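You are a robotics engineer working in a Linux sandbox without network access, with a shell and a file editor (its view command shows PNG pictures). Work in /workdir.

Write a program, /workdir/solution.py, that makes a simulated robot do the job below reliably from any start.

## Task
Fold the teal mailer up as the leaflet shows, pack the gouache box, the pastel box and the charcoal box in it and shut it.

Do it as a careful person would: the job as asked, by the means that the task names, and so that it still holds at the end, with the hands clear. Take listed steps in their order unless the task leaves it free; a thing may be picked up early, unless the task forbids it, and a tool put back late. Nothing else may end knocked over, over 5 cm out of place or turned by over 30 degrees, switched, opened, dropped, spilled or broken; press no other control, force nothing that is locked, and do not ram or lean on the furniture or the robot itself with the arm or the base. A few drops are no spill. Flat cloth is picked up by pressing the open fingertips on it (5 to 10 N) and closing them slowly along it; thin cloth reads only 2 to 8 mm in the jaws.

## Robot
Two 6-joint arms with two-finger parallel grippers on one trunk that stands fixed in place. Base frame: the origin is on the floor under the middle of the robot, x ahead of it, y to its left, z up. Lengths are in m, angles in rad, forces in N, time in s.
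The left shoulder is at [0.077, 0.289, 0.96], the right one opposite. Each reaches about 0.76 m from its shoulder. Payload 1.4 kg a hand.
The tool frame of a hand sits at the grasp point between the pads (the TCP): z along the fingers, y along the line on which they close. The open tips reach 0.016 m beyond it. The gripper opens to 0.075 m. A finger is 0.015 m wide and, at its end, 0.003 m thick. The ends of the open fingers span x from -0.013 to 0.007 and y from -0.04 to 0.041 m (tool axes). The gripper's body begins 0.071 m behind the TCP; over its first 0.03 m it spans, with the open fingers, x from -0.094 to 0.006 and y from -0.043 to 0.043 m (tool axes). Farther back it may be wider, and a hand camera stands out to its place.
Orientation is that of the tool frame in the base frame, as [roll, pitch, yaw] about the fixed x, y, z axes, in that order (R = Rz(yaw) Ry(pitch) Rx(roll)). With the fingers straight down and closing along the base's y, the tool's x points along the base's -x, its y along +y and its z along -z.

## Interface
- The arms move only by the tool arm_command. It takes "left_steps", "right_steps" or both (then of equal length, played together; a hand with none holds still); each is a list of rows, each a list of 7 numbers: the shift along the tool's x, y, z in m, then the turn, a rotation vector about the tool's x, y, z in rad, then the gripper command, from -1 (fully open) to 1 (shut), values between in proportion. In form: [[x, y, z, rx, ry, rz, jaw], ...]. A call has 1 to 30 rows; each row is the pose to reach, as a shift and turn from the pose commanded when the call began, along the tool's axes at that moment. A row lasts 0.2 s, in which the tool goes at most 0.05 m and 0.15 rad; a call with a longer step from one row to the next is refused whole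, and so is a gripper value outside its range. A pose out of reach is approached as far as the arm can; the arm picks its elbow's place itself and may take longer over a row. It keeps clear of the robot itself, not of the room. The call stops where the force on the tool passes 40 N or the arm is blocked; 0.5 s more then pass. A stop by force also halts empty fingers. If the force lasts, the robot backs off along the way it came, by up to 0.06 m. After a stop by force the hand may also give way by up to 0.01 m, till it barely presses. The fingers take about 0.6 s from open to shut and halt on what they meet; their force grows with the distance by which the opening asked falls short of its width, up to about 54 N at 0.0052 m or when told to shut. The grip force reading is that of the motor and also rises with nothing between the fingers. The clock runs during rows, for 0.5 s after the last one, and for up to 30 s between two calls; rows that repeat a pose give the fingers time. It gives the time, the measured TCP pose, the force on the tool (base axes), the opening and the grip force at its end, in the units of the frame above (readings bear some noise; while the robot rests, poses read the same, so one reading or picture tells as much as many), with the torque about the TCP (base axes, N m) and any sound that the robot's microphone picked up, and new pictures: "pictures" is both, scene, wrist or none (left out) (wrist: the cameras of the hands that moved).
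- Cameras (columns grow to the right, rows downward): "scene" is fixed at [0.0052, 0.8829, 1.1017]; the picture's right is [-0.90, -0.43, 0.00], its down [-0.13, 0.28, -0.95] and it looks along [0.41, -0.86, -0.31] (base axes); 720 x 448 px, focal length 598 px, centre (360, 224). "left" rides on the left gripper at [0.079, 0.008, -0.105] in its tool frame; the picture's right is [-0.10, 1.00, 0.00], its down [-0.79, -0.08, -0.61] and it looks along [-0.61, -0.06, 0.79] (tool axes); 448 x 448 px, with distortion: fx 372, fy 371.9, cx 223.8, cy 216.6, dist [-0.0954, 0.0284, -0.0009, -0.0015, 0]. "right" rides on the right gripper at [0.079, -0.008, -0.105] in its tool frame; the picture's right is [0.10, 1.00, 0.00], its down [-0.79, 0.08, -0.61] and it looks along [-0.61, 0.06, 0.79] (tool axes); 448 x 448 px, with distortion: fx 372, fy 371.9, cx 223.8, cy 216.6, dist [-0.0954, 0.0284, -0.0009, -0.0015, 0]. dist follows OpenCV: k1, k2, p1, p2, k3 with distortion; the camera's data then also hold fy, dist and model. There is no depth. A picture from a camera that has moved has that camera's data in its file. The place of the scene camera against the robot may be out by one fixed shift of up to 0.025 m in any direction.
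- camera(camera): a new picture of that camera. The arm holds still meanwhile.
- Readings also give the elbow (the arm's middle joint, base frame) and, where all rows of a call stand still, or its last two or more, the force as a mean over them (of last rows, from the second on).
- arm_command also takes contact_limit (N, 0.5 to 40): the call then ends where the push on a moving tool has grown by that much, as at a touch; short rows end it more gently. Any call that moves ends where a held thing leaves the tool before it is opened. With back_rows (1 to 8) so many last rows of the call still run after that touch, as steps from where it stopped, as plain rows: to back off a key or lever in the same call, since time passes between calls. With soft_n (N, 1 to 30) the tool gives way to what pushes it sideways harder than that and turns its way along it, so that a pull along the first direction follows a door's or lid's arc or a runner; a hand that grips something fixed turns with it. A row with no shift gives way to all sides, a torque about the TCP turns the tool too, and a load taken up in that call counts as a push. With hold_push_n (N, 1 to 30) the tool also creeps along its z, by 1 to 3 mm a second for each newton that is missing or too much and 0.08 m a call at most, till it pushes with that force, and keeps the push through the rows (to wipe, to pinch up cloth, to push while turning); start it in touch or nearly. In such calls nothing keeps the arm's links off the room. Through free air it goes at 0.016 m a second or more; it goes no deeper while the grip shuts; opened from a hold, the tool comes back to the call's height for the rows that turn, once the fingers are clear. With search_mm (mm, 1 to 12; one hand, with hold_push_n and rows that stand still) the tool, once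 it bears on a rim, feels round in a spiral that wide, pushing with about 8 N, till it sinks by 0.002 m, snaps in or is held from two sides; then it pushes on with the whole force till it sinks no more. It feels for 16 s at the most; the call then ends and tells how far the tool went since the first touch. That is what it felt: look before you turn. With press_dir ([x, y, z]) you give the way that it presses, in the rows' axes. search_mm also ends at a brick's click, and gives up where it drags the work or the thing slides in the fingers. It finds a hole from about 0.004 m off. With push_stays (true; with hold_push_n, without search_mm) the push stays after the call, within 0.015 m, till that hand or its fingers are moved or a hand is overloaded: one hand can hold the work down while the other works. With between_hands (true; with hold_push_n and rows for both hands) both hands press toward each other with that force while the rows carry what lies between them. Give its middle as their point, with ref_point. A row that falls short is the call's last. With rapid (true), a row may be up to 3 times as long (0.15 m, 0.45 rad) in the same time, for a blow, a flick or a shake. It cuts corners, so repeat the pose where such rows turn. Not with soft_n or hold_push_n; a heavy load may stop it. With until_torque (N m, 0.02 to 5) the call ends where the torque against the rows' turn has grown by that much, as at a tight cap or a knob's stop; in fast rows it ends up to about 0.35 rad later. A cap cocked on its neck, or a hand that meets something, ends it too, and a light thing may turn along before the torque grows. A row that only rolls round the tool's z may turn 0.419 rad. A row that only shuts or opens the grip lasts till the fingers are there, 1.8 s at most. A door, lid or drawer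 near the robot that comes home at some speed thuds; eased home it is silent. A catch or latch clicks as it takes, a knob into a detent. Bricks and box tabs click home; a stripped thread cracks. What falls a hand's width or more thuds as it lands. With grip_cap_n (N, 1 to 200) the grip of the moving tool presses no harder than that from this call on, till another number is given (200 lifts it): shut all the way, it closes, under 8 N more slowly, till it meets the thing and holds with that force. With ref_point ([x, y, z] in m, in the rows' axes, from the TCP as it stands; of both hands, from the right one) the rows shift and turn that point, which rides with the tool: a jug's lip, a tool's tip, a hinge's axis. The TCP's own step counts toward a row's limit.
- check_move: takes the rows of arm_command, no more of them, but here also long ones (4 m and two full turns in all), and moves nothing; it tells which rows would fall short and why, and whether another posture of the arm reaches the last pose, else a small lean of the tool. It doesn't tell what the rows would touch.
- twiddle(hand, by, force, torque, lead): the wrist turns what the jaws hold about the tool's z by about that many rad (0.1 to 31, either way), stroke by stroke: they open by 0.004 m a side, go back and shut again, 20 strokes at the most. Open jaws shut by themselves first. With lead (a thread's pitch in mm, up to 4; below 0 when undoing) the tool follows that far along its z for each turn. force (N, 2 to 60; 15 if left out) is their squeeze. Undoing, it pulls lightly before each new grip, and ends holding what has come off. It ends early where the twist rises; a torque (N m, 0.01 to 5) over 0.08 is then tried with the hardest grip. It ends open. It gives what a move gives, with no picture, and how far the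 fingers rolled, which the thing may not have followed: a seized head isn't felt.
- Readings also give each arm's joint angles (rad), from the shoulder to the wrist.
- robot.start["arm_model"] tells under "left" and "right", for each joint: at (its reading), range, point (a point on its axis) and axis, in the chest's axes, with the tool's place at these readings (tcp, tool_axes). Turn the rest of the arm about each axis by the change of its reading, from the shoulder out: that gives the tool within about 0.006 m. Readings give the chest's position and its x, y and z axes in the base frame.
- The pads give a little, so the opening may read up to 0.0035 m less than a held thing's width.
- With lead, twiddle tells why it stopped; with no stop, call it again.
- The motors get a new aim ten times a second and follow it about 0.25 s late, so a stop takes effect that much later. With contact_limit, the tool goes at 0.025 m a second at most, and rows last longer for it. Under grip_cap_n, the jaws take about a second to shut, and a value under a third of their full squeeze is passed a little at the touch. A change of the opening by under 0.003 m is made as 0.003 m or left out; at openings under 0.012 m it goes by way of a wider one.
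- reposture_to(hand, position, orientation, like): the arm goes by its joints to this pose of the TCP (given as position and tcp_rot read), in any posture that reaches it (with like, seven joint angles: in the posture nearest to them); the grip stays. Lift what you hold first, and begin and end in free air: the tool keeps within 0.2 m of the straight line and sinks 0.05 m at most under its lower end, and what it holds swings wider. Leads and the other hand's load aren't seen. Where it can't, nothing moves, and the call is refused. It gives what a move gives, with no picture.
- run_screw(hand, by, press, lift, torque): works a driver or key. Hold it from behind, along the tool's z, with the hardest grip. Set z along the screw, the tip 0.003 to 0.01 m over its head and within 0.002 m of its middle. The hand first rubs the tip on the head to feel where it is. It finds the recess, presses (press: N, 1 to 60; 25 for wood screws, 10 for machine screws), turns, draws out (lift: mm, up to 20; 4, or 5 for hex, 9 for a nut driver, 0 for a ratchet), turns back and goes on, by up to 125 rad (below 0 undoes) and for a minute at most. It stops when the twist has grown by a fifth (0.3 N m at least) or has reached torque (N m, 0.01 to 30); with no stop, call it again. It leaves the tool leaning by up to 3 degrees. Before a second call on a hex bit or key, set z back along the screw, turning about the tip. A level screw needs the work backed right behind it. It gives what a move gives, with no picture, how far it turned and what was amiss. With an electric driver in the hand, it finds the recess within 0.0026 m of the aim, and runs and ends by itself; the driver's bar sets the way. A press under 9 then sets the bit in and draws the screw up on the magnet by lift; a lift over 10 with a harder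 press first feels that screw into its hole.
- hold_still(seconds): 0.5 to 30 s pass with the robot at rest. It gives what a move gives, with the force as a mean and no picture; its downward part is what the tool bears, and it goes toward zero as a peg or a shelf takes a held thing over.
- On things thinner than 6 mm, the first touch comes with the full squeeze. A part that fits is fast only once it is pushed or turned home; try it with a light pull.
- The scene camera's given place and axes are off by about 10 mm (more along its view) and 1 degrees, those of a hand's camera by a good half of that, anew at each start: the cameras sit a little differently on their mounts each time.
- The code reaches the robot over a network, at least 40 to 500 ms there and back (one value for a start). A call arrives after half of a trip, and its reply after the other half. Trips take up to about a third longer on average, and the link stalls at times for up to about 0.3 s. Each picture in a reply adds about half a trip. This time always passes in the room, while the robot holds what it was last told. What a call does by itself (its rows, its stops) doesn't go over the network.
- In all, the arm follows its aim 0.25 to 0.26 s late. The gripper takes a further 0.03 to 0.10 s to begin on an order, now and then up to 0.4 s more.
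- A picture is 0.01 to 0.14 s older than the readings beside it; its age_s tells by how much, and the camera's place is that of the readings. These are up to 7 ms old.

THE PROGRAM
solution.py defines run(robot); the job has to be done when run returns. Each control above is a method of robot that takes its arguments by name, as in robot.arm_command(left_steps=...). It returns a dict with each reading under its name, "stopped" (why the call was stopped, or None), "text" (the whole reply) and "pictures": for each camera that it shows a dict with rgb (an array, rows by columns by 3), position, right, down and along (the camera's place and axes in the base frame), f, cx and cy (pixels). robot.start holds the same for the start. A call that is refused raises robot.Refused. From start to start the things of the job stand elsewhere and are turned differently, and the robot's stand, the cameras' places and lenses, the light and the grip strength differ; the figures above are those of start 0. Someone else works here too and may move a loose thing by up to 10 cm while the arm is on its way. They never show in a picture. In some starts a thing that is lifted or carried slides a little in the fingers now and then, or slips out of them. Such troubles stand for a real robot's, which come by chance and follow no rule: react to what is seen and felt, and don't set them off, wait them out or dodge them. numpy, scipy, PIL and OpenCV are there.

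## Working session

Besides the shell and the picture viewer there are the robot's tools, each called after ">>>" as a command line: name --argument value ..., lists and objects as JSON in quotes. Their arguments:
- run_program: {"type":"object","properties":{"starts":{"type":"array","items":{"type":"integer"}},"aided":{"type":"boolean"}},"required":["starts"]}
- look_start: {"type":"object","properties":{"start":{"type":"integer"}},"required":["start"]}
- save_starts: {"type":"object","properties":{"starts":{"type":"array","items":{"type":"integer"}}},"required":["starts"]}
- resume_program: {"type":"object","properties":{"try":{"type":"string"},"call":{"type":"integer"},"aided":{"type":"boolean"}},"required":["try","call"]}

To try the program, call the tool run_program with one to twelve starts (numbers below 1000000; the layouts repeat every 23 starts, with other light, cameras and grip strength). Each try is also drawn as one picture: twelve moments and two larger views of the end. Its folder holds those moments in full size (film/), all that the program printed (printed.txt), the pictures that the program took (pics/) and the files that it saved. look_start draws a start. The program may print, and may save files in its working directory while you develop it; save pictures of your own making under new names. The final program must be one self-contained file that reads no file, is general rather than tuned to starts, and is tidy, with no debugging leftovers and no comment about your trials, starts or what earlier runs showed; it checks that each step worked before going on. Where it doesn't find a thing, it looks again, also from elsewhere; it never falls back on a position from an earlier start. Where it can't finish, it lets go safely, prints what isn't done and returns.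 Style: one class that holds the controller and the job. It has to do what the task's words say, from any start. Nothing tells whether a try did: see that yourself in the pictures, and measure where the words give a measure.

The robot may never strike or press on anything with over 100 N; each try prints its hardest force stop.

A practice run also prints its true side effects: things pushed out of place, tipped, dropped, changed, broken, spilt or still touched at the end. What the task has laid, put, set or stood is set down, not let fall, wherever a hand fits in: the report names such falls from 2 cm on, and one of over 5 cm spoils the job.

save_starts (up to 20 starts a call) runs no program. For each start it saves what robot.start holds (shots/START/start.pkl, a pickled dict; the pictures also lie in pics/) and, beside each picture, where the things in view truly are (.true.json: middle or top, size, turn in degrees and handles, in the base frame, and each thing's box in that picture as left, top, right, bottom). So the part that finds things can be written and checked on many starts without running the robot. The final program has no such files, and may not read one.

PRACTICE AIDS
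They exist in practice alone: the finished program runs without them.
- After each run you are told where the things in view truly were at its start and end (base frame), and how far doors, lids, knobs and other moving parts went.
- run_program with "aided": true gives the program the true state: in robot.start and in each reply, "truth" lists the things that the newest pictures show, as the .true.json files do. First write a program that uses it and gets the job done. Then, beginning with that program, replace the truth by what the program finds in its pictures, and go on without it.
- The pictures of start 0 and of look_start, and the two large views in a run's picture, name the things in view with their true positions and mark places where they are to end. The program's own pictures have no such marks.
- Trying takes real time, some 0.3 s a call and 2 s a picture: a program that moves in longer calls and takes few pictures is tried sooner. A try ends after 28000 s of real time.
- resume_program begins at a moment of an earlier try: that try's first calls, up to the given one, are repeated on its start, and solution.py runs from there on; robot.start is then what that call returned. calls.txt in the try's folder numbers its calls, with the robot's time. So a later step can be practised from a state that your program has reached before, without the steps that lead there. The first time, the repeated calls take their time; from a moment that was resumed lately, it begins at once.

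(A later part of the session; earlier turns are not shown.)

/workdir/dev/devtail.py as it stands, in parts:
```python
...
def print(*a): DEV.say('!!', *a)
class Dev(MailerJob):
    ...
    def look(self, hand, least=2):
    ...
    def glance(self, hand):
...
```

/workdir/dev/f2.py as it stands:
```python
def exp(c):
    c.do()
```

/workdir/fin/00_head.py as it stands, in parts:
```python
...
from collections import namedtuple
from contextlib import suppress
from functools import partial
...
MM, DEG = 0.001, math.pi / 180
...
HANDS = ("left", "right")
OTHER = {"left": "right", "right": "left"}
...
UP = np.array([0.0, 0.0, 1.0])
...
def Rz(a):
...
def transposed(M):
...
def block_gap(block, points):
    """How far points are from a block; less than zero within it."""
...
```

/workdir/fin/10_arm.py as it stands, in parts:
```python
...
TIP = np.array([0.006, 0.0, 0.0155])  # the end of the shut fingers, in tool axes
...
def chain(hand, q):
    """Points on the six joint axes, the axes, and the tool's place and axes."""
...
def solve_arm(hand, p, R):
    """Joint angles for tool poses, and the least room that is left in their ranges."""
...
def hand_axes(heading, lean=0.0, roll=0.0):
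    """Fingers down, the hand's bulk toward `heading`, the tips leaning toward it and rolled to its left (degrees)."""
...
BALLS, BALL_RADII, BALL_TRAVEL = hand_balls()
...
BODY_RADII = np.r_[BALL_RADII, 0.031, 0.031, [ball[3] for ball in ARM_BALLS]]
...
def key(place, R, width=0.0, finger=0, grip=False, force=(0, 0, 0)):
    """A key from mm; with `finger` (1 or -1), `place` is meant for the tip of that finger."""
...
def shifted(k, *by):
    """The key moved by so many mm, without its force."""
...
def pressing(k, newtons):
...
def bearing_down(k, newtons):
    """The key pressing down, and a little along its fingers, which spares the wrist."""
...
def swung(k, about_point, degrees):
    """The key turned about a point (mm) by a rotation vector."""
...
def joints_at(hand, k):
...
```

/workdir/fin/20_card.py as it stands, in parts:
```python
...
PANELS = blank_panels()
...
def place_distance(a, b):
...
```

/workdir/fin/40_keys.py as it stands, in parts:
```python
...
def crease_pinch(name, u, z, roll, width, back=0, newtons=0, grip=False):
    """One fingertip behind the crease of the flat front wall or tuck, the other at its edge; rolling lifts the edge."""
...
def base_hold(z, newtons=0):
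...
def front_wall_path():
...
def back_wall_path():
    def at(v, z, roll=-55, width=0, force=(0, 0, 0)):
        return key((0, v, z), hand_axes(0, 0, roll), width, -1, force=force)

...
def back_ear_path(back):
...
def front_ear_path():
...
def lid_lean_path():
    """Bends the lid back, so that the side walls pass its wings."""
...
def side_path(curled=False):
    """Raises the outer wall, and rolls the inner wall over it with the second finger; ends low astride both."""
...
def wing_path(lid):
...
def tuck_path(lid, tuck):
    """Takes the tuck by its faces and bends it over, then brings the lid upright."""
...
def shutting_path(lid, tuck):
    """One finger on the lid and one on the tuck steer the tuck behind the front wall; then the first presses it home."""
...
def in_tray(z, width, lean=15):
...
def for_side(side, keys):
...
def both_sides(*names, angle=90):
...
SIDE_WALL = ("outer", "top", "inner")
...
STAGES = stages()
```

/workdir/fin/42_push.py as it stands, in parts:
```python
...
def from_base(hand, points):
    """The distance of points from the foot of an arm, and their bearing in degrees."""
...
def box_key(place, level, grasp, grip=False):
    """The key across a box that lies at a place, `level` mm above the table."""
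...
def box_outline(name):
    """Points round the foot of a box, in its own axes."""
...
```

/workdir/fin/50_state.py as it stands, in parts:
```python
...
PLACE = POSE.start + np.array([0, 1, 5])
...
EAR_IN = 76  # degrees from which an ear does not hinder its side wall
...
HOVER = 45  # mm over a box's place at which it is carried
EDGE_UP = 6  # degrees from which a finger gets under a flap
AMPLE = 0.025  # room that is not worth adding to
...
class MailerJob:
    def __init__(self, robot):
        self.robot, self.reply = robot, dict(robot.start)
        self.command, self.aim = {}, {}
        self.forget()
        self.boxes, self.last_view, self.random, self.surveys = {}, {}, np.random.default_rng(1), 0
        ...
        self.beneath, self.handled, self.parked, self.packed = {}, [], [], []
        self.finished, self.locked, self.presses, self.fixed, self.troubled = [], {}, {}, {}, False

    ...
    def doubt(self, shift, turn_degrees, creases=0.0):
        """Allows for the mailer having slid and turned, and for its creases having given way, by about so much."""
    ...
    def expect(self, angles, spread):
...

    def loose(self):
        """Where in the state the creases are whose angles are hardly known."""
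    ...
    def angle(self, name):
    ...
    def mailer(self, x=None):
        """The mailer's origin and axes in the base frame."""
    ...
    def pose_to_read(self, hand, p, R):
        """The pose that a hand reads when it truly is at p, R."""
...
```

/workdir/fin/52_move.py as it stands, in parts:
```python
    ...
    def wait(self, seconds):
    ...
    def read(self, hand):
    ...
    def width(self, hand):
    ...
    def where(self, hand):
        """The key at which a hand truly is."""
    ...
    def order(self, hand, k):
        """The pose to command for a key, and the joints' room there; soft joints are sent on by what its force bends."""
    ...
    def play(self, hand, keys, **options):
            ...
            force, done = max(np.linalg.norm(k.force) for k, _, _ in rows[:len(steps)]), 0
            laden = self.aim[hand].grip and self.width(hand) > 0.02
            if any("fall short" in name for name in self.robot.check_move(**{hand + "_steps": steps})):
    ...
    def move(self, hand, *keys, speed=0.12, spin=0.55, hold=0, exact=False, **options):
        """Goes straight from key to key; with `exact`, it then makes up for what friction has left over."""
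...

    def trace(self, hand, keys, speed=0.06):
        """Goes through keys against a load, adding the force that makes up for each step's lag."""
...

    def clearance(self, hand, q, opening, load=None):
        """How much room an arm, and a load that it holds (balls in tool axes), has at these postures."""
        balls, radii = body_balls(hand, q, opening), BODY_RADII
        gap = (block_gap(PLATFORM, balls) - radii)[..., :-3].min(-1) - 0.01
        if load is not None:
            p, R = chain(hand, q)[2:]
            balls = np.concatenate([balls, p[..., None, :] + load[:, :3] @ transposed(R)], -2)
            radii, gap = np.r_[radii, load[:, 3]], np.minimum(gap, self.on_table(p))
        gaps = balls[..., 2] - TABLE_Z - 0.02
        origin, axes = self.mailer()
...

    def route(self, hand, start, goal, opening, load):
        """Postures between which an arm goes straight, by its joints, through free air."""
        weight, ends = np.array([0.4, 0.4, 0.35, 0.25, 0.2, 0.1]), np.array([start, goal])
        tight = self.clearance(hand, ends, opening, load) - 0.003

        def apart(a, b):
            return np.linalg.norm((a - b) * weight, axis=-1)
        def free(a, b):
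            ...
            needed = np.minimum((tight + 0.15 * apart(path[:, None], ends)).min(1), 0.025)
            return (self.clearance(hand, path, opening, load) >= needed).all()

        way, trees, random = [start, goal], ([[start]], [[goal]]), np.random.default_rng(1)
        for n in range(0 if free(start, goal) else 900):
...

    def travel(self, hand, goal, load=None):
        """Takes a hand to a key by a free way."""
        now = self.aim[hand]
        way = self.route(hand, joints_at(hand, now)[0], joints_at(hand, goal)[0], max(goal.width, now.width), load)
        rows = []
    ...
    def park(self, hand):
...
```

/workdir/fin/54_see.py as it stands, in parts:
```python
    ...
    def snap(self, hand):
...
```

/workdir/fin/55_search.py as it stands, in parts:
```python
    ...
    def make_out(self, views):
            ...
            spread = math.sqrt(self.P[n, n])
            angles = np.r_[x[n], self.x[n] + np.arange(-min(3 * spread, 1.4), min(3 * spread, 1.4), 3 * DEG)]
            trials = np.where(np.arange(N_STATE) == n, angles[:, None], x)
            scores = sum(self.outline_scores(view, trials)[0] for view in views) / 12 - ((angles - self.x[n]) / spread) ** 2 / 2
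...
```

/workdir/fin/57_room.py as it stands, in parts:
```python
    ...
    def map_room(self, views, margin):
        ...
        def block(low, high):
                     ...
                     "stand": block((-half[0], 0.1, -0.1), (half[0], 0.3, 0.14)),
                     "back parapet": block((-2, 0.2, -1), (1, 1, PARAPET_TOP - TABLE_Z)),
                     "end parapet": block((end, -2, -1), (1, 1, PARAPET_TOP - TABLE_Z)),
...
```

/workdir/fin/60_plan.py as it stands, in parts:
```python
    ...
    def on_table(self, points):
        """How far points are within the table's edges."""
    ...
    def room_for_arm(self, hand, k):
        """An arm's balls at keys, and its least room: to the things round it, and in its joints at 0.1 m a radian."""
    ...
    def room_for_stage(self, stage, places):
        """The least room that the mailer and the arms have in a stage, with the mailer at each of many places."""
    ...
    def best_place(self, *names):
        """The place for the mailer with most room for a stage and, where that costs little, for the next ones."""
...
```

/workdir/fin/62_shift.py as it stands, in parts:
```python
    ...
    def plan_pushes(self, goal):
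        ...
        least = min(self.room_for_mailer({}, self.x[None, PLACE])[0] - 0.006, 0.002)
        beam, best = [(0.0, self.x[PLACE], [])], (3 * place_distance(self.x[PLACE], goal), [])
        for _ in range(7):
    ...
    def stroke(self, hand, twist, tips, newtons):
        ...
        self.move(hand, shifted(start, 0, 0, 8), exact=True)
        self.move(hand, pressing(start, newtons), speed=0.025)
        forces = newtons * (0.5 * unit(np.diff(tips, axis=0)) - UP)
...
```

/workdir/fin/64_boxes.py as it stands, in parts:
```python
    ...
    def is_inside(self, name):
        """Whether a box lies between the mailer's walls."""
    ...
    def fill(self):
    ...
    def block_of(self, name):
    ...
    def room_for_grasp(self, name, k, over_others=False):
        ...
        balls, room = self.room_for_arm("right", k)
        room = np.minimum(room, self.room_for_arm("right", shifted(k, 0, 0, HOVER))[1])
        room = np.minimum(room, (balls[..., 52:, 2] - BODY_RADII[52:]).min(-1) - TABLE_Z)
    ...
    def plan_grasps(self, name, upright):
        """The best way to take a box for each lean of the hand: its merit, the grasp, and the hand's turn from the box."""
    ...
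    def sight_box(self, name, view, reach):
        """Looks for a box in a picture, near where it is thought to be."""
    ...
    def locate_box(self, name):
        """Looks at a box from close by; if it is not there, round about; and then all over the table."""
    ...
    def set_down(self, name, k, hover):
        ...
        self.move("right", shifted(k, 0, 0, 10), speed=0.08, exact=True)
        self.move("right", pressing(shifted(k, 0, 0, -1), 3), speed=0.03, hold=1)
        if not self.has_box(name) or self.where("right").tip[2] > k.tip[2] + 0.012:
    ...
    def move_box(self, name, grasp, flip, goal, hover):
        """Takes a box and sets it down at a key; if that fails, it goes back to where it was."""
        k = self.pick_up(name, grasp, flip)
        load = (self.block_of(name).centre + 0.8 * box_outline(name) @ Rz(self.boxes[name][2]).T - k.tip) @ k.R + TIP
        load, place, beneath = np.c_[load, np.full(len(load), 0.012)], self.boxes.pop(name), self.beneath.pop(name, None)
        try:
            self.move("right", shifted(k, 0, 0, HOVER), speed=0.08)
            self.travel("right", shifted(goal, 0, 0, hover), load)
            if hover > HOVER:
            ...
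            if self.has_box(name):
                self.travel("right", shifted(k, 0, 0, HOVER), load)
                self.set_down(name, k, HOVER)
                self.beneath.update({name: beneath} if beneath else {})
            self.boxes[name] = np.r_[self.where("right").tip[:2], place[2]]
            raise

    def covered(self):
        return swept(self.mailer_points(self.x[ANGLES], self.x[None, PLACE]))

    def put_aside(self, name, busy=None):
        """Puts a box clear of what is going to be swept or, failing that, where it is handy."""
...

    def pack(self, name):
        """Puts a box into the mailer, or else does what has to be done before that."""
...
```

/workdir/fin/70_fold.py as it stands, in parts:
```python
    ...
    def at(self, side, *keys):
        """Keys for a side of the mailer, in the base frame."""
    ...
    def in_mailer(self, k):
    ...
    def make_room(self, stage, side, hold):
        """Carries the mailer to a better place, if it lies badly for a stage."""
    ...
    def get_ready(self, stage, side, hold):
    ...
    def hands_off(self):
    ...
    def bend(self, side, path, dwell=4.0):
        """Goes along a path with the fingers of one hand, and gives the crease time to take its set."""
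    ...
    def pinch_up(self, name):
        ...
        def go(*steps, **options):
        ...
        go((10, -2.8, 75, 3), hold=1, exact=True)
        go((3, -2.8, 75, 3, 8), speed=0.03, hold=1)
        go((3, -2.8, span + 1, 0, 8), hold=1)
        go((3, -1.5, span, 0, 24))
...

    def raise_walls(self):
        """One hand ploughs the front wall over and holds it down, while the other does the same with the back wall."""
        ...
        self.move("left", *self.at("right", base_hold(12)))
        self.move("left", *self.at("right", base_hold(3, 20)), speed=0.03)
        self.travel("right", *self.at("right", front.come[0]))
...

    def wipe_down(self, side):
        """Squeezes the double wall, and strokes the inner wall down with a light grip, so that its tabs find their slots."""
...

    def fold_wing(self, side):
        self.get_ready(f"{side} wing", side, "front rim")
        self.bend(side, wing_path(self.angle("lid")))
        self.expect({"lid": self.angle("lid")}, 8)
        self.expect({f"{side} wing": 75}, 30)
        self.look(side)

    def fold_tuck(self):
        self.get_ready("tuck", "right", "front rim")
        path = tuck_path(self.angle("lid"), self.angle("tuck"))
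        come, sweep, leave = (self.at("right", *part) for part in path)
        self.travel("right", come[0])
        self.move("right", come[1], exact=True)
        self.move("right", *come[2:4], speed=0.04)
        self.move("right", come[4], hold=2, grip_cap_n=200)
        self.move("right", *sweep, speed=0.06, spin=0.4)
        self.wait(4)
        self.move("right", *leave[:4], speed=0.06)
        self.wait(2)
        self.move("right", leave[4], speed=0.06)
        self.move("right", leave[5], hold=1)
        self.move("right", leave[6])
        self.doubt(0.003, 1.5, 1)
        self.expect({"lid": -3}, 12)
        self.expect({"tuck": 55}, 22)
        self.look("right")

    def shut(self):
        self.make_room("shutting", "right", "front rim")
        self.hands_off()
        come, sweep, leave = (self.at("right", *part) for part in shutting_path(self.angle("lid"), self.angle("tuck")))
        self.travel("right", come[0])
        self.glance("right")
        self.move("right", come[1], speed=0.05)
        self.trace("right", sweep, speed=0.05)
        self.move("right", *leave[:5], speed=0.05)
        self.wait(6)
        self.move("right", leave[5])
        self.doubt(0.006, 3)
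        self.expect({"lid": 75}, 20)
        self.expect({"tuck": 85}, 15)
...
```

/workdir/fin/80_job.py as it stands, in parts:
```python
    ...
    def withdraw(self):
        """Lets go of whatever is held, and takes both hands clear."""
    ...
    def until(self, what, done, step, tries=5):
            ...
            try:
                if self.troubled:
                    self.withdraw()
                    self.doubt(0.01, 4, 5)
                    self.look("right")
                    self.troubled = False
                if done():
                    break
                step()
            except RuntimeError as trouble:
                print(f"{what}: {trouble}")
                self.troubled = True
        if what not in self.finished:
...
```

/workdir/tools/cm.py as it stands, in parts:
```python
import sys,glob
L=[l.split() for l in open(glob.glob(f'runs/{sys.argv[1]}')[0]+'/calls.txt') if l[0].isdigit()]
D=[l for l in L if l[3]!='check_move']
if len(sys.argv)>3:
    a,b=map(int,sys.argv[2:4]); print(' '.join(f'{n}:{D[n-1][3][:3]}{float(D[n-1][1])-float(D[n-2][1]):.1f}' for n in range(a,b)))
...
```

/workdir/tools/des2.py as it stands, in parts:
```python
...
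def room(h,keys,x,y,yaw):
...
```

```bash
cd /workdir && a=$(python3 tools/cm.py 075_start15 542); awk -v a=$a '$1>a && $1<a+48 {printf "%s:%s ", $2, substr($4,1,3)}' runs/075_start15/calls.txt; echo; cat > tools/t3.py <<'EOF'
import sys; sys.path.insert(0,'tools'); from top2 import *
L=load('075_start15'); c=at_mark(L,542); name='charcoal'
print(c.boxes, from_base('right',c.boxes[name]), c.x[PLACE])
W=c.plan_grasps(name,True); print(W); _,g,flip=max(W)
k=box_key(c.boxes[name]+flip*UP,0,g); above=shifted(k,0,0,HOVER); back=shifted(above,*(25*above.R[:,0]+15*UP))
goal,=c.at('right',in_tray(c.fill()+5,g.opening,g.lean))
for n,x in (('k',k),('above',above),('back',back),('goal',goal),('over',shifted(goal,0,0,100-c.fill()))): print(n,joints_at('right',x),c.order('right',x)[2], solve_arm('right',*c.order('right',x)[:2])[0])
EOF
python3 tools/t3.py
```

```text
1061.3:che 1064.9:arm 1065.1:che 1067.2:arm 1067.4:cam 1068.0:che 1070.9:arm 1071.0:cam 1071.6:che 1072.5:arm 1072.8:che 1073.7:arm 1073.9:che 1075.0:arm 1075.2:che 1079.7:arm 1079.9:che 1081.2:arm 1082.2:che 1082.4:che 1083.3:arm 1083.5:che 1084.8:arm 1085.0:che 1085.9:arm 1086.1:che 1087.4:arm 1087.6:che 1088.9:arm 1089.1:che 1090.2:arm 1090.4:che 1091.5:arm 1091.7:che 1092.1:che 1096.4:arm 1096.6:che 1097.7:arm 1098.5:che 1101.7:arm 1101.9:cam 1102.9:che 1105.0:arm 1105.2:cam 1106.3:cam 1106.7:che 1110.0:arm 
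{'charcoal': array([ 0.565, -0.195,  1.322])} (np.float64(0.5158003489723519), np.float64(11.745633425288004)) [ 0.438  0.001 -1.522]
[(np.float64(6.93494266821082), Grasp(lean=5, roll=0, along=0, opening=75), 3.141592653589793), (np.float64(2.198032239301819), Grasp(lean=25, roll=0, along=0, opening=48), 0)]
k (array([ 0.144,  1.146, -0.646, -0.466, -0.081, -1.965]), np.float64(0.09395222264434766)) 0.14332932323085856 [ 0.129  1.249 -0.858 -0.345 -0.012 -1.872]
above (array([ 0.144,  1.091, -0.721, -0.336, -0.081, -1.965]), np.float64(0.09395222264434766)) 0.0793494266821082 [ 0.129  1.221 -0.979 -0.196 -0.012 -1.872]
back (array([ 0.189,  1.164, -0.914, -0.213, -0.079, -2.01 ]), np.float64(0.048876003616098895)) -0.04562363114467782 [ 0.173  1.372 -1.331  0.008 -0.011 -1.916]
goal (array([ 0.724,  1.08 , -0.668, -0.467,  0.068,  0.894]), np.float64(0.2808488704172901)) 0.17024819113148126 [ 0.694  1.157 -0.815 -0.381  0.141  1.002]
over (array([ 0.724,  1.054, -0.868, -0.24 ,  0.068,  0.894]), np.float64(0.13743568668268424)) 0.027907540907030626 [ 0.693  1.186 -1.123 -0.103  0.141  1.003]
```

```bash
cd /workdir && cat > tools/t4.py <<'EOF'
import sys; sys.path.insert(0,'tools'); from top2 import *
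L=load('075_start10'); c=at_mark(L,266); c.x=L['looks'][8]['x'].copy()
print(c.places['walls']/(MM,MM,DEG), c.room_for_stage(STAGES['walls'],np.array([c.x[PLACE],c.places['walls']])))
print(L['truth'].get('leaflet'), c.room['leaflet'], c.gauge)
P=back_wall_path()
for k in c.at('right',*P.come,*P.sweep):
    balls,gap=c.room_for_arm('left',k); g={n:(block_gap(b,balls)-BODY_RADII) for n,b in c.room.items()}; n=min(g,key=lambda n:g[n].min())
    print((k.tip/MM).round(),round(gap*1000),n,g[n].argmin()-len(balls),(balls[g[n].argmin()]/MM).round())
EOF
python3 tools/t4.py; a=$(python3 tools/cm.py 075_start10 286); awk -v a=$a '$1>a && $1<a+18 && $4!="check_move" {printf "%s:%s ", $2, substr($4,1,3)}' runs/075_start10/calls.txt; cat fin/54_see.py | sed -n 1,45p
```

```text
[389.661  -9.04    4.161] [0.004 0.014]
{'name': 'leaflet', 'centre': [0.758, 0.082, 0.873], 'size': [0.42, 0.193, 0.265], 'yaw': -45.0, 'tilt': 0, 'foot_top_z': [0.74, 1.005]} Block(centre=array([0.787, 0.093, 0.845]), axes=array([[ 0.695,  0.623,  0.36 ],
       [-0.719,  0.602,  0.347],
       [ 0.   , -0.5  ,  0.866]]), half=array([0.215, 0.055, 0.155])) (array([ 0.301,  0.126, -0.401]), array([ 0.308,  0.125, -0.395]))
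[369. 320. 799.] 14 back parapet -9 [473. 471. 915.]
[369. 320. 751.] 10 back parapet -9 [471. 478. 858.]
[369. 320. 744.] 4 back parapet -9 [468. 490. 833.]
[371. 296. 745.] 20 back parapet -9 [472. 463. 838.]
[372. 277. 785.] 30 back parapet -9 [475. 445. 875.]
[371. 286. 769.] 22 back parapet -9 [471. 461. 845.]
[382. 136. 769.] 55 leaflet -42 [464. 225. 783.]
[383. 121. 766.] 50 leaflet -42 [465. 209. 779.]
[383. 109. 770.] 51 leaflet -42 [466. 197. 784.]
[384.  95. 775.] 53 leaflet -42 [467. 183. 788.]
[385.  81. 777.] 56 leaflet -42 [468. 169. 791.]
[387.  59. 786.] 60 leaflet -42 [470. 140. 810.]
[388.  40. 790.] 63 leaflet -30 [468. 139. 814.]
[389.  29. 782.] 64 leaflet -30 [468. 128. 806.]
[389.  21. 774.] 65 leaflet -30 [469. 120. 798.]
[390.  17. 768.] 65 leaflet -30 [469. 116. 792.]
[390.  16. 766.] 65 leaflet -30 [469. 115. 790.]
677.5:arm 677.9:cam 681.1:arm 681.5:cam 683.2:cam 687.4:arm 689.9:arm 691.6:arm 693.5:arm 696.1:arm     # ------------------------------------------------------------ looking

    def snap(self, hand):
        picture = self.call("camera", camera=hand)["pictures"][hand]
        view = make_view(hand, picture, *self.read(hand), self.width(hand), self.arm_balls(OTHER[hand]))
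        self.mask_arms(view)
        self.last_view[hand] = view
        return view

    def behind_arms(self, view, px):
        """Which pixels the hand itself or the other arm covers."""
        eye, eye_axes = self.camera(view)
        p, R = self.true_pose(view.hand, view.p, view.R)
        own = p + (BALLS + BALL_TRAVEL * view.opening)[:-7] @ R.T
        doubt = 2 * math.sqrt(self.P.diagonal()[ARM[view.hand]][-2])
        radii = np.r_[BALL_RADII[:-7] + np.clip(doubt, 0.002, 0.005), BODY_RADII + 0.008]
        covered = behind_balls(rays(view, px), (np.r_[own, view.other_arm] - eye) @ eye_axes, radii)
        return covered.reshape(px.shape[:-1]) | (px[..., 1] > 0.84 * view.size[1])

    def mask_arms(self, view):
        grid = np.stack(np.meshgrid(*[(np.arange(n // 3) + 0.5) * n / (n // 3) for n in view.size]), -1)
        covered = cv2.morphologyEx(self.behind_arms(view, grid).astype(np.uint8), cv2.MORPH_CLOSE, np.ones((7, 7)))
        view.hidden = cv2.resize(covered.astype(np.float32), tuple(map(int, view.size)))

    def rectify(self, view, image, points):
        """What an image of a view shows at a grid of points, and where it shows them at all."""
        eye, eye_axes = self.camera(view)
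        px, seen = pixels(view, (points - eye) @ eye_axes)
        return sample(image, px), seen & (sample(view.hidden, px) < 0.01)

    def find_blank(self, views):
        """Searches the whole table for the flat blank."""
        step = 5 * MM
        grid, votes, count = table_grid(step), 0.0, 0.0
        for view in views:
            teal, seen = self.rectify(view, view.teal, grid)
            votes, count = votes + seen * np.clip((teal - 0.3) * 10, -1, 1), count + seen
        at, yaw, score = match_blank(votes / np.maximum(count, 1), step)
        return np.array([*grid[at][:2], yaw]), score

    def see_fingertip(self, view, tip, pixel):
        """Learns the camera's seat from the pixel at which it shows a point that is fixed to the tool."""
        seat = slice(ARM[view.hand].start + 27, ARM[view.hand].stop)
        place, axes = view.R.T @ (view.place - view.p), view.R.T @ view.axes
```

```bash
cd /workdir && cat > /tmp/e.py <<'EOF'
exec(open('tools/sub.py').read())
# soft landings
sub('fin/52_move.py', '''    def trace(self''', '''    def land(self, hand, k, **options):
        """Goes softly to a key at which the fingers, or what they hold, press on something."""
        way = np.linalg.norm(k.tip - self.aim[hand].tip) + MM
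        self.move(hand, k, speed=0.028 * way / (way + np.linalg.norm(k.force) / 350), **options)

    def trace(self''')
sub('fin/62_shift.py', "self.move(hand, pressing(start, newtons), speed=0.025)", "self.land(hand, pressing(start, newtons))")
sub('fin/64_boxes.py', '''self.move("right", pressing(shifted(k, 0, 0, -1), 3), speed=0.03, hold=1)''', '''self.land("right", pressing(shifted(k, 0, 0, -1), 3), hold=1)''')
sub('fin/70_fold.py', "        go((3, -2.8, 75, 3, 8), speed=0.03, hold=1)\n", '''        self.land(hand, *self.at("right", crease_pinch(name, spot, 3, -2.8, 75, 3, 8)))\n''')
sub('fin/70_fold.py', '''self.move("left", *self.at("right", base_hold(3, 20)), speed=0.03)''', '''self.land("left", *self.at("right", base_hold(3, 20)))''')
# routes within the joints' range as commanded
sub('fin/52_move.py', '''        tight = self.clearance(hand, ends, opening, load) - 0.003

''', '''
        def room_at(q):
            in_joints = solve_arm(hand, *self.pose_to_read(hand, *chain(hand, q)[2:]))[1]
            return np.minimum(self.clearance(hand, q, opening, load), 0.4 * in_joints)

''')
sub('fin/52_move.py', "            return (self.clearance(hand, path, opening, load) >= needed).all()\n\n", "            return (room_at(path) >= needed).all()\n\n        tight = room_at(ends) - 0.003\n")
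# back plough enters farther left
sub('fin/40_keys.py', '''    def at(v, z, roll=-55, width=0, force=(0, 0, 0)):
        return key((0, v, z), hand_axes''', '''    def at(v, z, roll=-55, width=0, force=(0, 0, 0)):
        return key((np.interp(v, (118, 268), (0, -40)), v, z), hand_axes''')
sub('fin/57_room.py', '''"back parapet": block((-2, 0.2, -1)''', '''"back parapet": block((-2, 0.193, -1)''')
sub('fin/62_shift.py', "(3 * place_distance(self.x[PLACE], goal), [])", "(3 * place_distance(self.x[PLACE], goal) + 0.012, [])")
# a crease does not stay folded much farther than expected
sub('fin/55_search.py', '''            angles = np.r_[x[n], self.x[n] + np.arange(-min(3 * spread, 1.4), min(3 * spread, 1.4), 3 * DEG)]
''', '''            most = self.x[n] + max(1.3 * spread, 20 * DEG)  # card springs back, so it is seldom folded farther than expected
            angles = np.r_[min(x[n], most), np.arange(self.x[n] - min(3 * spread, 1.4), most, 3 * DEG)]
''')
sub('fin/50_state.py', '''    def loose(self):''', '''    @contextmanager
    def bringing(self, angles, spread):
        """What to expect of some creases after the work within; if that is broken off, they are anywhere on the way."""
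        try:
            yield
        except RuntimeError:
            for name, degrees in angles.items():
                self.expect({name: (degrees + self.angle(name)) / 2}, abs(degrees - self.angle(name)) / 2 + spread / 2)
            raise
        self.expect(angles, spread)

    def loose(self):''')
sub('fin/00_head.py', "from contextlib import suppress", "from contextlib import contextmanager, suppress")
sub('fin/80_job.py', '''                if self.troubled:
                    self.withdraw()
                    self.doubt(0.01, 4, 5)
                    self.look("right")
                    self.troubled = False
                if done():
                    break
                step()
''', '''                if self.troubles:
                    self.withdraw()
                    self.doubt(0.01, 4, 4 * min(self.troubles, 4))
                    self.look("right")
                if not done():
                    step()
                self.troubles = 0
                if done():
                    break
''')
sub('fin/80_job.py', "self.troubled = True", "self.troubles += 1")
sub('fin/50_state.py', "self.fixed, self.troubled = [], {}, {}, {}, False", "self.fixed, self.troubles = [], {}, {}, {}, 0")
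EOF
python3 /tmp/e.py; sed -n '/^#3[0-9][0-9]/,/^#4[5-9]/p' runs/075_start8/log.txt | cut -c1-140 | head -24; sed -n 1,60p fin/30_view.py | grep -n -A14 'def make_view'; sed -n 1,74p fin/32_things.py | grep -n -A12 'BOXES ='
```

```text
#305
  fold_ears left
  take_hold left front wall
   glance #70 n125 m0.41 c0.95
   look 11 l2 m0.60 c0.95 @453,68,-103 err 1,0,1 lfe=89 lbe=86
#342
  take_hold left front wall
  take_hold right back ear
  lean_lid 
   look 12 r2 m0.44 c0.94 @452,67,-103 err -0,0,1 B=92 L=-18 lbe=90(86)
#361
  fold_side right
   look 13 r10 m0.44 c0.92 @441,96,-117 err -1,1,1 B=88 lbe=107(86) ro=46(49) rt=6(2) ri=1(6) rbe=89? BAD
#413
  fold_side right
   stop 433 row 2 (right hand): the held thing left the tool
   heard click, click 436
   look 14 r2 m0.33 c0.96 @444,96,-117 err -0,-0,0 tilt2 lbe=109(86) ro=90 rt=82(88) ri=98?(88) BAD
  press_side right
   stop 446 row 10 (right hand): the arm was blocked
   stop 447 row 4 (right hand): the arm was blocked
   look 15 r2 m0.51 c0.93 @447,89,-115 err 2,3,0 tilt1 lbe=105(86) rt=94(90) ri=85?(90) BAD
#454
11:def make_view(hand, picture, p, R, opening, other_arm):
12-    """One picture of a hand's camera, with the pose that the hand read when it was taken."""
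13-    rgb, place = np.asarray(picture["rgb"]), np.array(picture["position"], float)
14-    a, _, b = np.linalg.svd(np.array([picture["right"], picture["down"], picture["along"]], float).T)
15-    smooth = cv2.GaussianBlur(rgb.astype(np.float32), (0, 0), 0.7)
16-    light, tint = smooth.mean(2), (smooth[..., 1] + smooth[..., 2]) / 2 - smooth[..., 0]
17-    return SimpleNamespace(
18-        hand=hand, p=p, R=R, opening=opening, other_arm=other_arm, place=place, axes=a @ b,
19-        terms=camera_terms(hand, p, R, place), focal=np.array([picture["f"], picture.get("fy", picture["f"])], float),
20-        centre=np.array([picture["cx"], picture["cy"]], float), dist=np.array(picture.get("dist", np.zeros(5)), float),
21-        size=np.array(light.shape[::-1]), rgb=smooth, light=light, tint=tint, teal=tint / (light + 10))
22-
23-
24-def view_from(view, p, R):
25-    """The same camera, without a picture, with its hand at another pose."""
22:BOXES = {
23-    "gouache": ((85, 50, 17), (238, 231, 216), (60, 55, 55), ("GOUACHE", 62, 9.5), (SWATCHES, 10.9, 8.3, -15.8)),
24-    "pastel": ((100, 48, 17), (232, 145, 66), (85, 55, 40), ("SOFT PASTELS", 73, 8), (SWATCHES, 12.7, 8, -15.5)),
25-    "charcoal": ((125, 32, 16), (50, 52, 60), (205, 200, 195), ("CHARCOAL", 80, 10), (GREYS, 16, 5, -10.2)),
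26-}
27-
28-
29-def opponents(rgb):
30-    """Brightness and two colour contrasts, on a log scale, so that light and colour cast only shift them."""
31-    logs = np.log(rgb.astype(np.float32) + 15)
32-    return logs @ np.array([[0.25, 1, 0], [0.25, -1, 0.8], [0.25, 0, -0.8]], np.float32)
33-
34-
```

```bash
cd /workdir && cat > /tmp/e.py <<'EOF'
exec(open('tools/sub.py').read())
s=open('fin/70_fold.py').read()
def cut(a,b,new):
    global s
    i=s.index(a); j=s.index(b,i) if b else len(s); s=s[:i]+new+s[j:]
cut('    def raise_walls','    def wipe_down','''    def plough(self, hand, path):
        """Slides a finger under a flap whose edge has been lifted."""
        come = self.at("right", *path.come)
        self.travel(hand, come[0])
        self.move(hand, come[1])
        self.move(hand, come[2], speed=0.03, hold=1, exact=True)
        self.move(hand, come[3], speed=0.04)

    def raise_walls(self):
        """One hand ploughs the front wall over and holds it down, while the other does the same with the back wall."""
        front, back = front_wall_path(), back_wall_path()
        self.park("right")
        self.travel("left", *self.at("right", base_hold(50)))
        self.glance("left")
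        self.move("left", *self.at("right", base_hold(12)))
        self.land("left", *self.at("right", base_hold(3, 20)))
        with self.bringing({"front": 120}, 45):
            self.plough("right", front)
            self.trace("right", self.at("right", *front.sweep))
            self.move("left", *self.at("right", shifted(base_hold(20), 0, 25, 0), shifted(base_hold(50), 0, 65, 0)))
        self.doubt(0.004, 2)
        self.expect(both_sides("front ear", angle=-10), 5.5)
        with self.bringing({"front": 84}, 12):
            self.look("left")
            if self.angle("front") > 100:
                self.raise_back_wall(back)
            self.move("right", *self.at("right", *front.leave), speed=0.1)
        if self.angle("back") < 30:
            self.expect({"front": 60}, 30)
        self.doubt(0.004, 2)
        self.look("right")

    def raise_back_wall(self, path):
        with self.bringing({"back": 65}, 30):
            self.plough("left", path)
            self.move("left", *self.at("right", *path.come[4:]), speed=0.055)
            self.trace("left", self.at("right", *path.sweep[:5]))
            self.move("right", self.aim["right"]._replace(R=self.mailer()[1] @ hand_axes(0, 0, 73)))
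            self.trace("left", self.at("right", *path.sweep[5:]))
            self.wait(5)
            self.move("left", *self.at("right", *path.leave), speed=0.1)
        self.expect({"lid": 0, "tuck": self.angle("tuck")}, 8)

    def fold_ears(self, side):
        self.get_ready(f"{side} ears", side, "front wall")
        paths = {f"{side} back ear": back_ear_path(self.angle("back")), f"{side} front ear": front_ear_path()}
        for name, path in paths.items():
            if self.angle(name) < EAR_IN:
                with self.bringing({name: 75}, 25):
                    self.bend(side, path)
                self.expect({"back": self.angle("back")}, 8)
        self.look(side)

    def lean_lid(self):
        with self.bringing({"lid": -18}, 10):
            self.bend("right", lid_lean_path(), 3)
        self.look("right")

    def fold_side(self, side):
        """The holding hand tips the mailer, so that the other gets under the flap and rolls it into a double wall."""
        walls = [f"{side} {name}" for name in SIDE_WALL]
        holder, path = OTHER[side], side_path(curled=sum(map(self.angle, walls)) > 55)
        self.locked[side], self.presses[side] = False, 0
        before = self.where(holder).tip
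        held, = for_side(side, [self.in_mailer(self.aim[holder])])
        self.travel(side, *self.at(side, path.come[0]))
        self.move(side, *self.at(side, shifted(path.come[1], 0, 0, 10)))
        self.move(side, *self.at(side, path.come[1]), speed=0.025, exact=True)
        if self.angle(walls[0]) < 30:
            self.move(holder, *self.at(side, shifted(swung(held, (-98, 0, 0), (0, -6, 0)), 0, 0, 1)), speed=0.06)
        self.move(side, *self.at(side, *path.come[2:]), speed=0.06)
        self.move(holder, *self.at(side, bearing_down(swung(held, held.tip / MM, (0, 3, 0)), 18)), speed=0.05)
        self.x[PLACE[:2]] += (self.where(holder).tip - before)[:2]
        with self.bringing(dict.fromkeys(walls, 75), 22):
            self.trace(side, self.at(side, *path.sweep[:-6]))
            eased, = for_side(side, [self.in_mailer(self.where(holder))])
            if side == "right":  # pressed down, the back wall leans in far enough to catch the top of the side wall
                eased = swung(eased, PANELS["back"][1] / MM, (-3, 0, 0))
            self.move(holder, *self.at(side, eased), speed=0.05)
            self.trace(side, self.at(side, *path.sweep[-6:]))
            self.wipe_down(side)
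        self.doubt(0.006, 4, 1)
        self.expect({f"{side} {name}": 90 for name in ("front ear", "back ear")}, 3)
        if self.locked[side]:
            self.expect(dict.fromkeys(walls, 88), 5)
        self.look(side)

''')
cut('    def fold_wing',None,'''    def fold_wing(self, side):
        self.get_ready(f"{side} wing", side, "front rim")
        with self.bringing({f"{side} wing": 78}, 28):
            self.bend(side, wing_path(self.angle("lid")))
        self.expect({"lid": self.angle("lid")}, 8)
        self.look(side)

    def fold_tuck(self):
        self.get_ready("tuck", "right", "front rim")
        come, sweep, leave = (self.at("right", *part) for part in tuck_path(self.angle("lid"), self.angle("tuck")))
        self.travel("right", come[0])
        self.move("right", come[1], exact=True)
        with self.bringing({"lid": -3}, 12), self.bringing({"tuck": 55}, 22):
            self.move("right", *come[2:4], speed=0.04)
            self.move("right", come[4], hold=2, grip_cap_n=200)
            self.move("right", *sweep, speed=0.06, spin=0.4)
            self.wait(4)
            self.move("right", *leave[:4], speed=0.06)
            self.wait(2)
            self.move("right", leave[4], speed=0.06)
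            self.move("right", leave[5], hold=1)
            self.move("right", leave[6])
        self.doubt(0.003, 1.5, 1)
        self.look("right")

    def shut(self):
        self.make_room("shutting", "right", "front rim")
        self.hands_off()
        come, sweep, leave = (self.at("right", *part) for part in shutting_path(self.angle("lid"), self.angle("tuck")))
        self.travel("right", come[0])
        self.glance("right")
        with self.bringing({"lid": 75}, 20), self.bringing({"tuck": 85}, 15):
            self.move("right", come[1], speed=0.05)
            self.trace("right", sweep, speed=0.05)
            self.move("right", *leave[:5], speed=0.05)
            self.wait(6)
            self.move("right", leave[5])
        self.doubt(0.006, 3)
        self.look("right")
''')
open('fin/70_fold.py','w').write(s)
# the load is known to the route and to the camera
sub('fin/52_move.py', '''    def clearance(self, hand, q, opening, load=None):
        """How much room an arm, and a load that it holds (balls in tool axes), has at these postures."""
''', '''    def clearance(self, hand, q, opening):
        """How much room an arm, with what it carries, has at these postures."""
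''')
sub('fin/52_move.py', '''        if load is not None:
            p, R = chain(hand, q)[2:]
            balls = np.concatenate([balls, p[..., None, :] + load[:, :3] @ transposed(R)], -2)
            radii, gap = np.r_[radii, load[:, 3]], np.minimum(gap, self.on_table(p))
''', '''        if len(self.load[hand]):
            p, R = chain(hand, q)[2:]
            balls = np.concatenate([balls, p[..., None, :] + self.load[hand] @ transposed(R)], -2)
            radii, gap = np.r_[radii, [LOAD_RADIUS] * len(self.load[hand])], np.minimum(gap, self.on_table(p))
''')
sub('fin/52_move.py', "def route(self, hand, start, goal, opening, load):", "def route(self, hand, start, goal, opening):")
sub('fin/52_move.py', "self.clearance(hand, q, opening, load), 0.4", "self.clearance(hand, q, opening), 0.4")
sub('fin/52_move.py', "def travel(self, hand, goal, load=None):", "def travel(self, hand, goal):")
sub('fin/52_move.py', "max(goal.width, now.width), load)", "max(goal.width, now.width))")
sub('fin/52_move.py', "laden = self.aim[hand].grip and self.width(hand) > 0.02", "laden = len(self.load[hand]) > 0")
sub('fin/54_see.py', '''        own = p + (BALLS + BALL_TRAVEL * view.opening)[:-7] @ R.T
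''', '''        own = p + np.r_[(BALLS + BALL_TRAVEL * view.opening)[:-7], self.load[view.hand]] @ R.T
''')
sub('fin/54_see.py', '''np.r_[BALL_RADII[:-7] + np.clip(doubt, 0.002, 0.005), BODY_RADII + 0.008]''', '''np.r_[BALL_RADII[:-7] + np.clip(doubt, 0.002, 0.005), [LOAD_RADIUS + 0.006] * len(self.load[view.hand]),
                      BODY_RADII + 0.008]''')
sub('fin/54_see.py', "the hand itself or the other arm covers", "the hand itself, its load or the other arm covers")
sub('fin/50_state.py', "        self.command, self.aim = {}, {}\n", "        self.command, self.aim, self.load = {}, {}, dict.fromkeys(HANDS, NO_LOAD)\n")
sub('fin/50_state.py', "EDGE_UP = 6", "NO_LOAD, LOAD_RADIUS = np.zeros((0, 3)), 0.012  # a load is a set of balls in tool axes\nEDGE_UP = 6")
sub('fin/64_boxes.py', '''        load = (self.block_of(name).centre + 0.8 * box_outline(name) @ Rz(self.boxes[name][2]).T - k.tip) @ k.R + TIP
        load, place, beneath = np.c_[load, np.full(len(load), 0.012)], self.boxes.pop(name), self.beneath.pop(name, None)
''', '''        balls = self.block_of(name).centre + (box_outline(name) * (0.8, 0.65, 0)) @ Rz(self.boxes[name][2]).T
        self.load["right"] = (balls - k.tip) @ k.R + TIP
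        place, beneath = self.boxes.pop(name), self.beneath.pop(name, None)
''')
sub('fin/64_boxes.py', '''shifted(goal, 0, 0, hover), load)''', '''shifted(goal, 0, 0, hover))''')
sub('fin/64_boxes.py', '''shifted(k, 0, 0, HOVER), load)''', '''shifted(k, 0, 0, HOVER))''')
sub('fin/64_boxes.py', '''            self.boxes[name] = np.r_[self.where("right").tip[:2], place[2]]
            raise
''', '''            self.boxes[name] = np.r_[self.where("right").tip[:2], place[2]]
            raise
        finally:
            self.load["right"] = NO_LOAD
''')
s=open('fin/64_boxes.py').read()
cut('    def pack(self',None,'''    def plan_packing(self, name):
        """The grasp, the hand's turn and the key in the tray with which a box goes in level; None if there are none."""
        options = []
        for merit, grasp, flip in self.plan_grasps(name, True):
            goal, = self.at("right", in_tray(self.fill() + 5, grasp.opening, grasp.lean))
            room = min(self.room_for_arm("right", shifted(goal, 0, 0, z))[1] for z in (0, 100 - self.fill())) / MM
            if room > 4:
                options.append((merit + min(room, 18), grasp, flip, goal))
        return max(options, key=lambda option: option[0])[1:] if options else None

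    def pack(self, due):
        """Puts a box into the mailer and sees that it lies there, or else does what has to be done before that."""
        name = due
        while name in self.beneath.values():
            name = next(upper for upper, lower in self.beneath.items() if lower == name)
        self.locate_box(name)
        if name != due or not self.is_inside(name):
            plan = name == due and self.plan_packing(name)
            if not plan:
                return self.put_aside(name)
            self.move_box(name, *plan, 100 - self.fill())
            self.boxes[name] = self.x[PLACE]
            self.sight_box(name, self.snap("right"), 0.03)
            self.doubt(0.004, 2)
            self.look("right", 1)
        if self.is_inside(name):
            del self.boxes[name]
            self.packed.append(name)
''')
open('fin/64_boxes.py','w').write(s)
EOF
python3 /tmp/e.py; ./mk2 dev/f2.py; cat > tools/t5.py <<'EOF'
import sys; sys.path.insert(0,'tools'); from top2 import *
L=load('075_start15'); c=at_mark(L,542); print(c.plan_packing('charcoal'))
for s,m in ((10,266),(21,144)):
    c=at_mark(load(f'075_start{s}'),m); b=c.best_place('walls'); print(b/(MM,MM,DEG), c.room_for_stage(STAGES['walls'],np.array([c.x[PLACE],b])))
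    t0=time.time(); print(len(c.route('left',joints_at('left',c.aim['left'])[0],joints_at('left',c.at('right',back_wall_path().come[0])[0])[0],0.075)),time.time()-t0)
EOF
python3 tools/t5.py
```

```text
(Grasp(lean=25, roll=0, along=0, opening=48), 0, Key(tip=array([0.44 , 0.001, 0.782]), R=array([[ 0.044, -0.999, -0.021],
       [-0.905, -0.049,  0.422],
       [-0.423,  0.   , -0.906]]), width=0.048, grip=True, force=array([0., 0., 0.])))
[395.613 -11.658   2.437] [0.012 0.017]
3 0.08727383613586426
[373.14  -54.921   6.602] [-0.096  0.003]
2 0.025595664978027344
```

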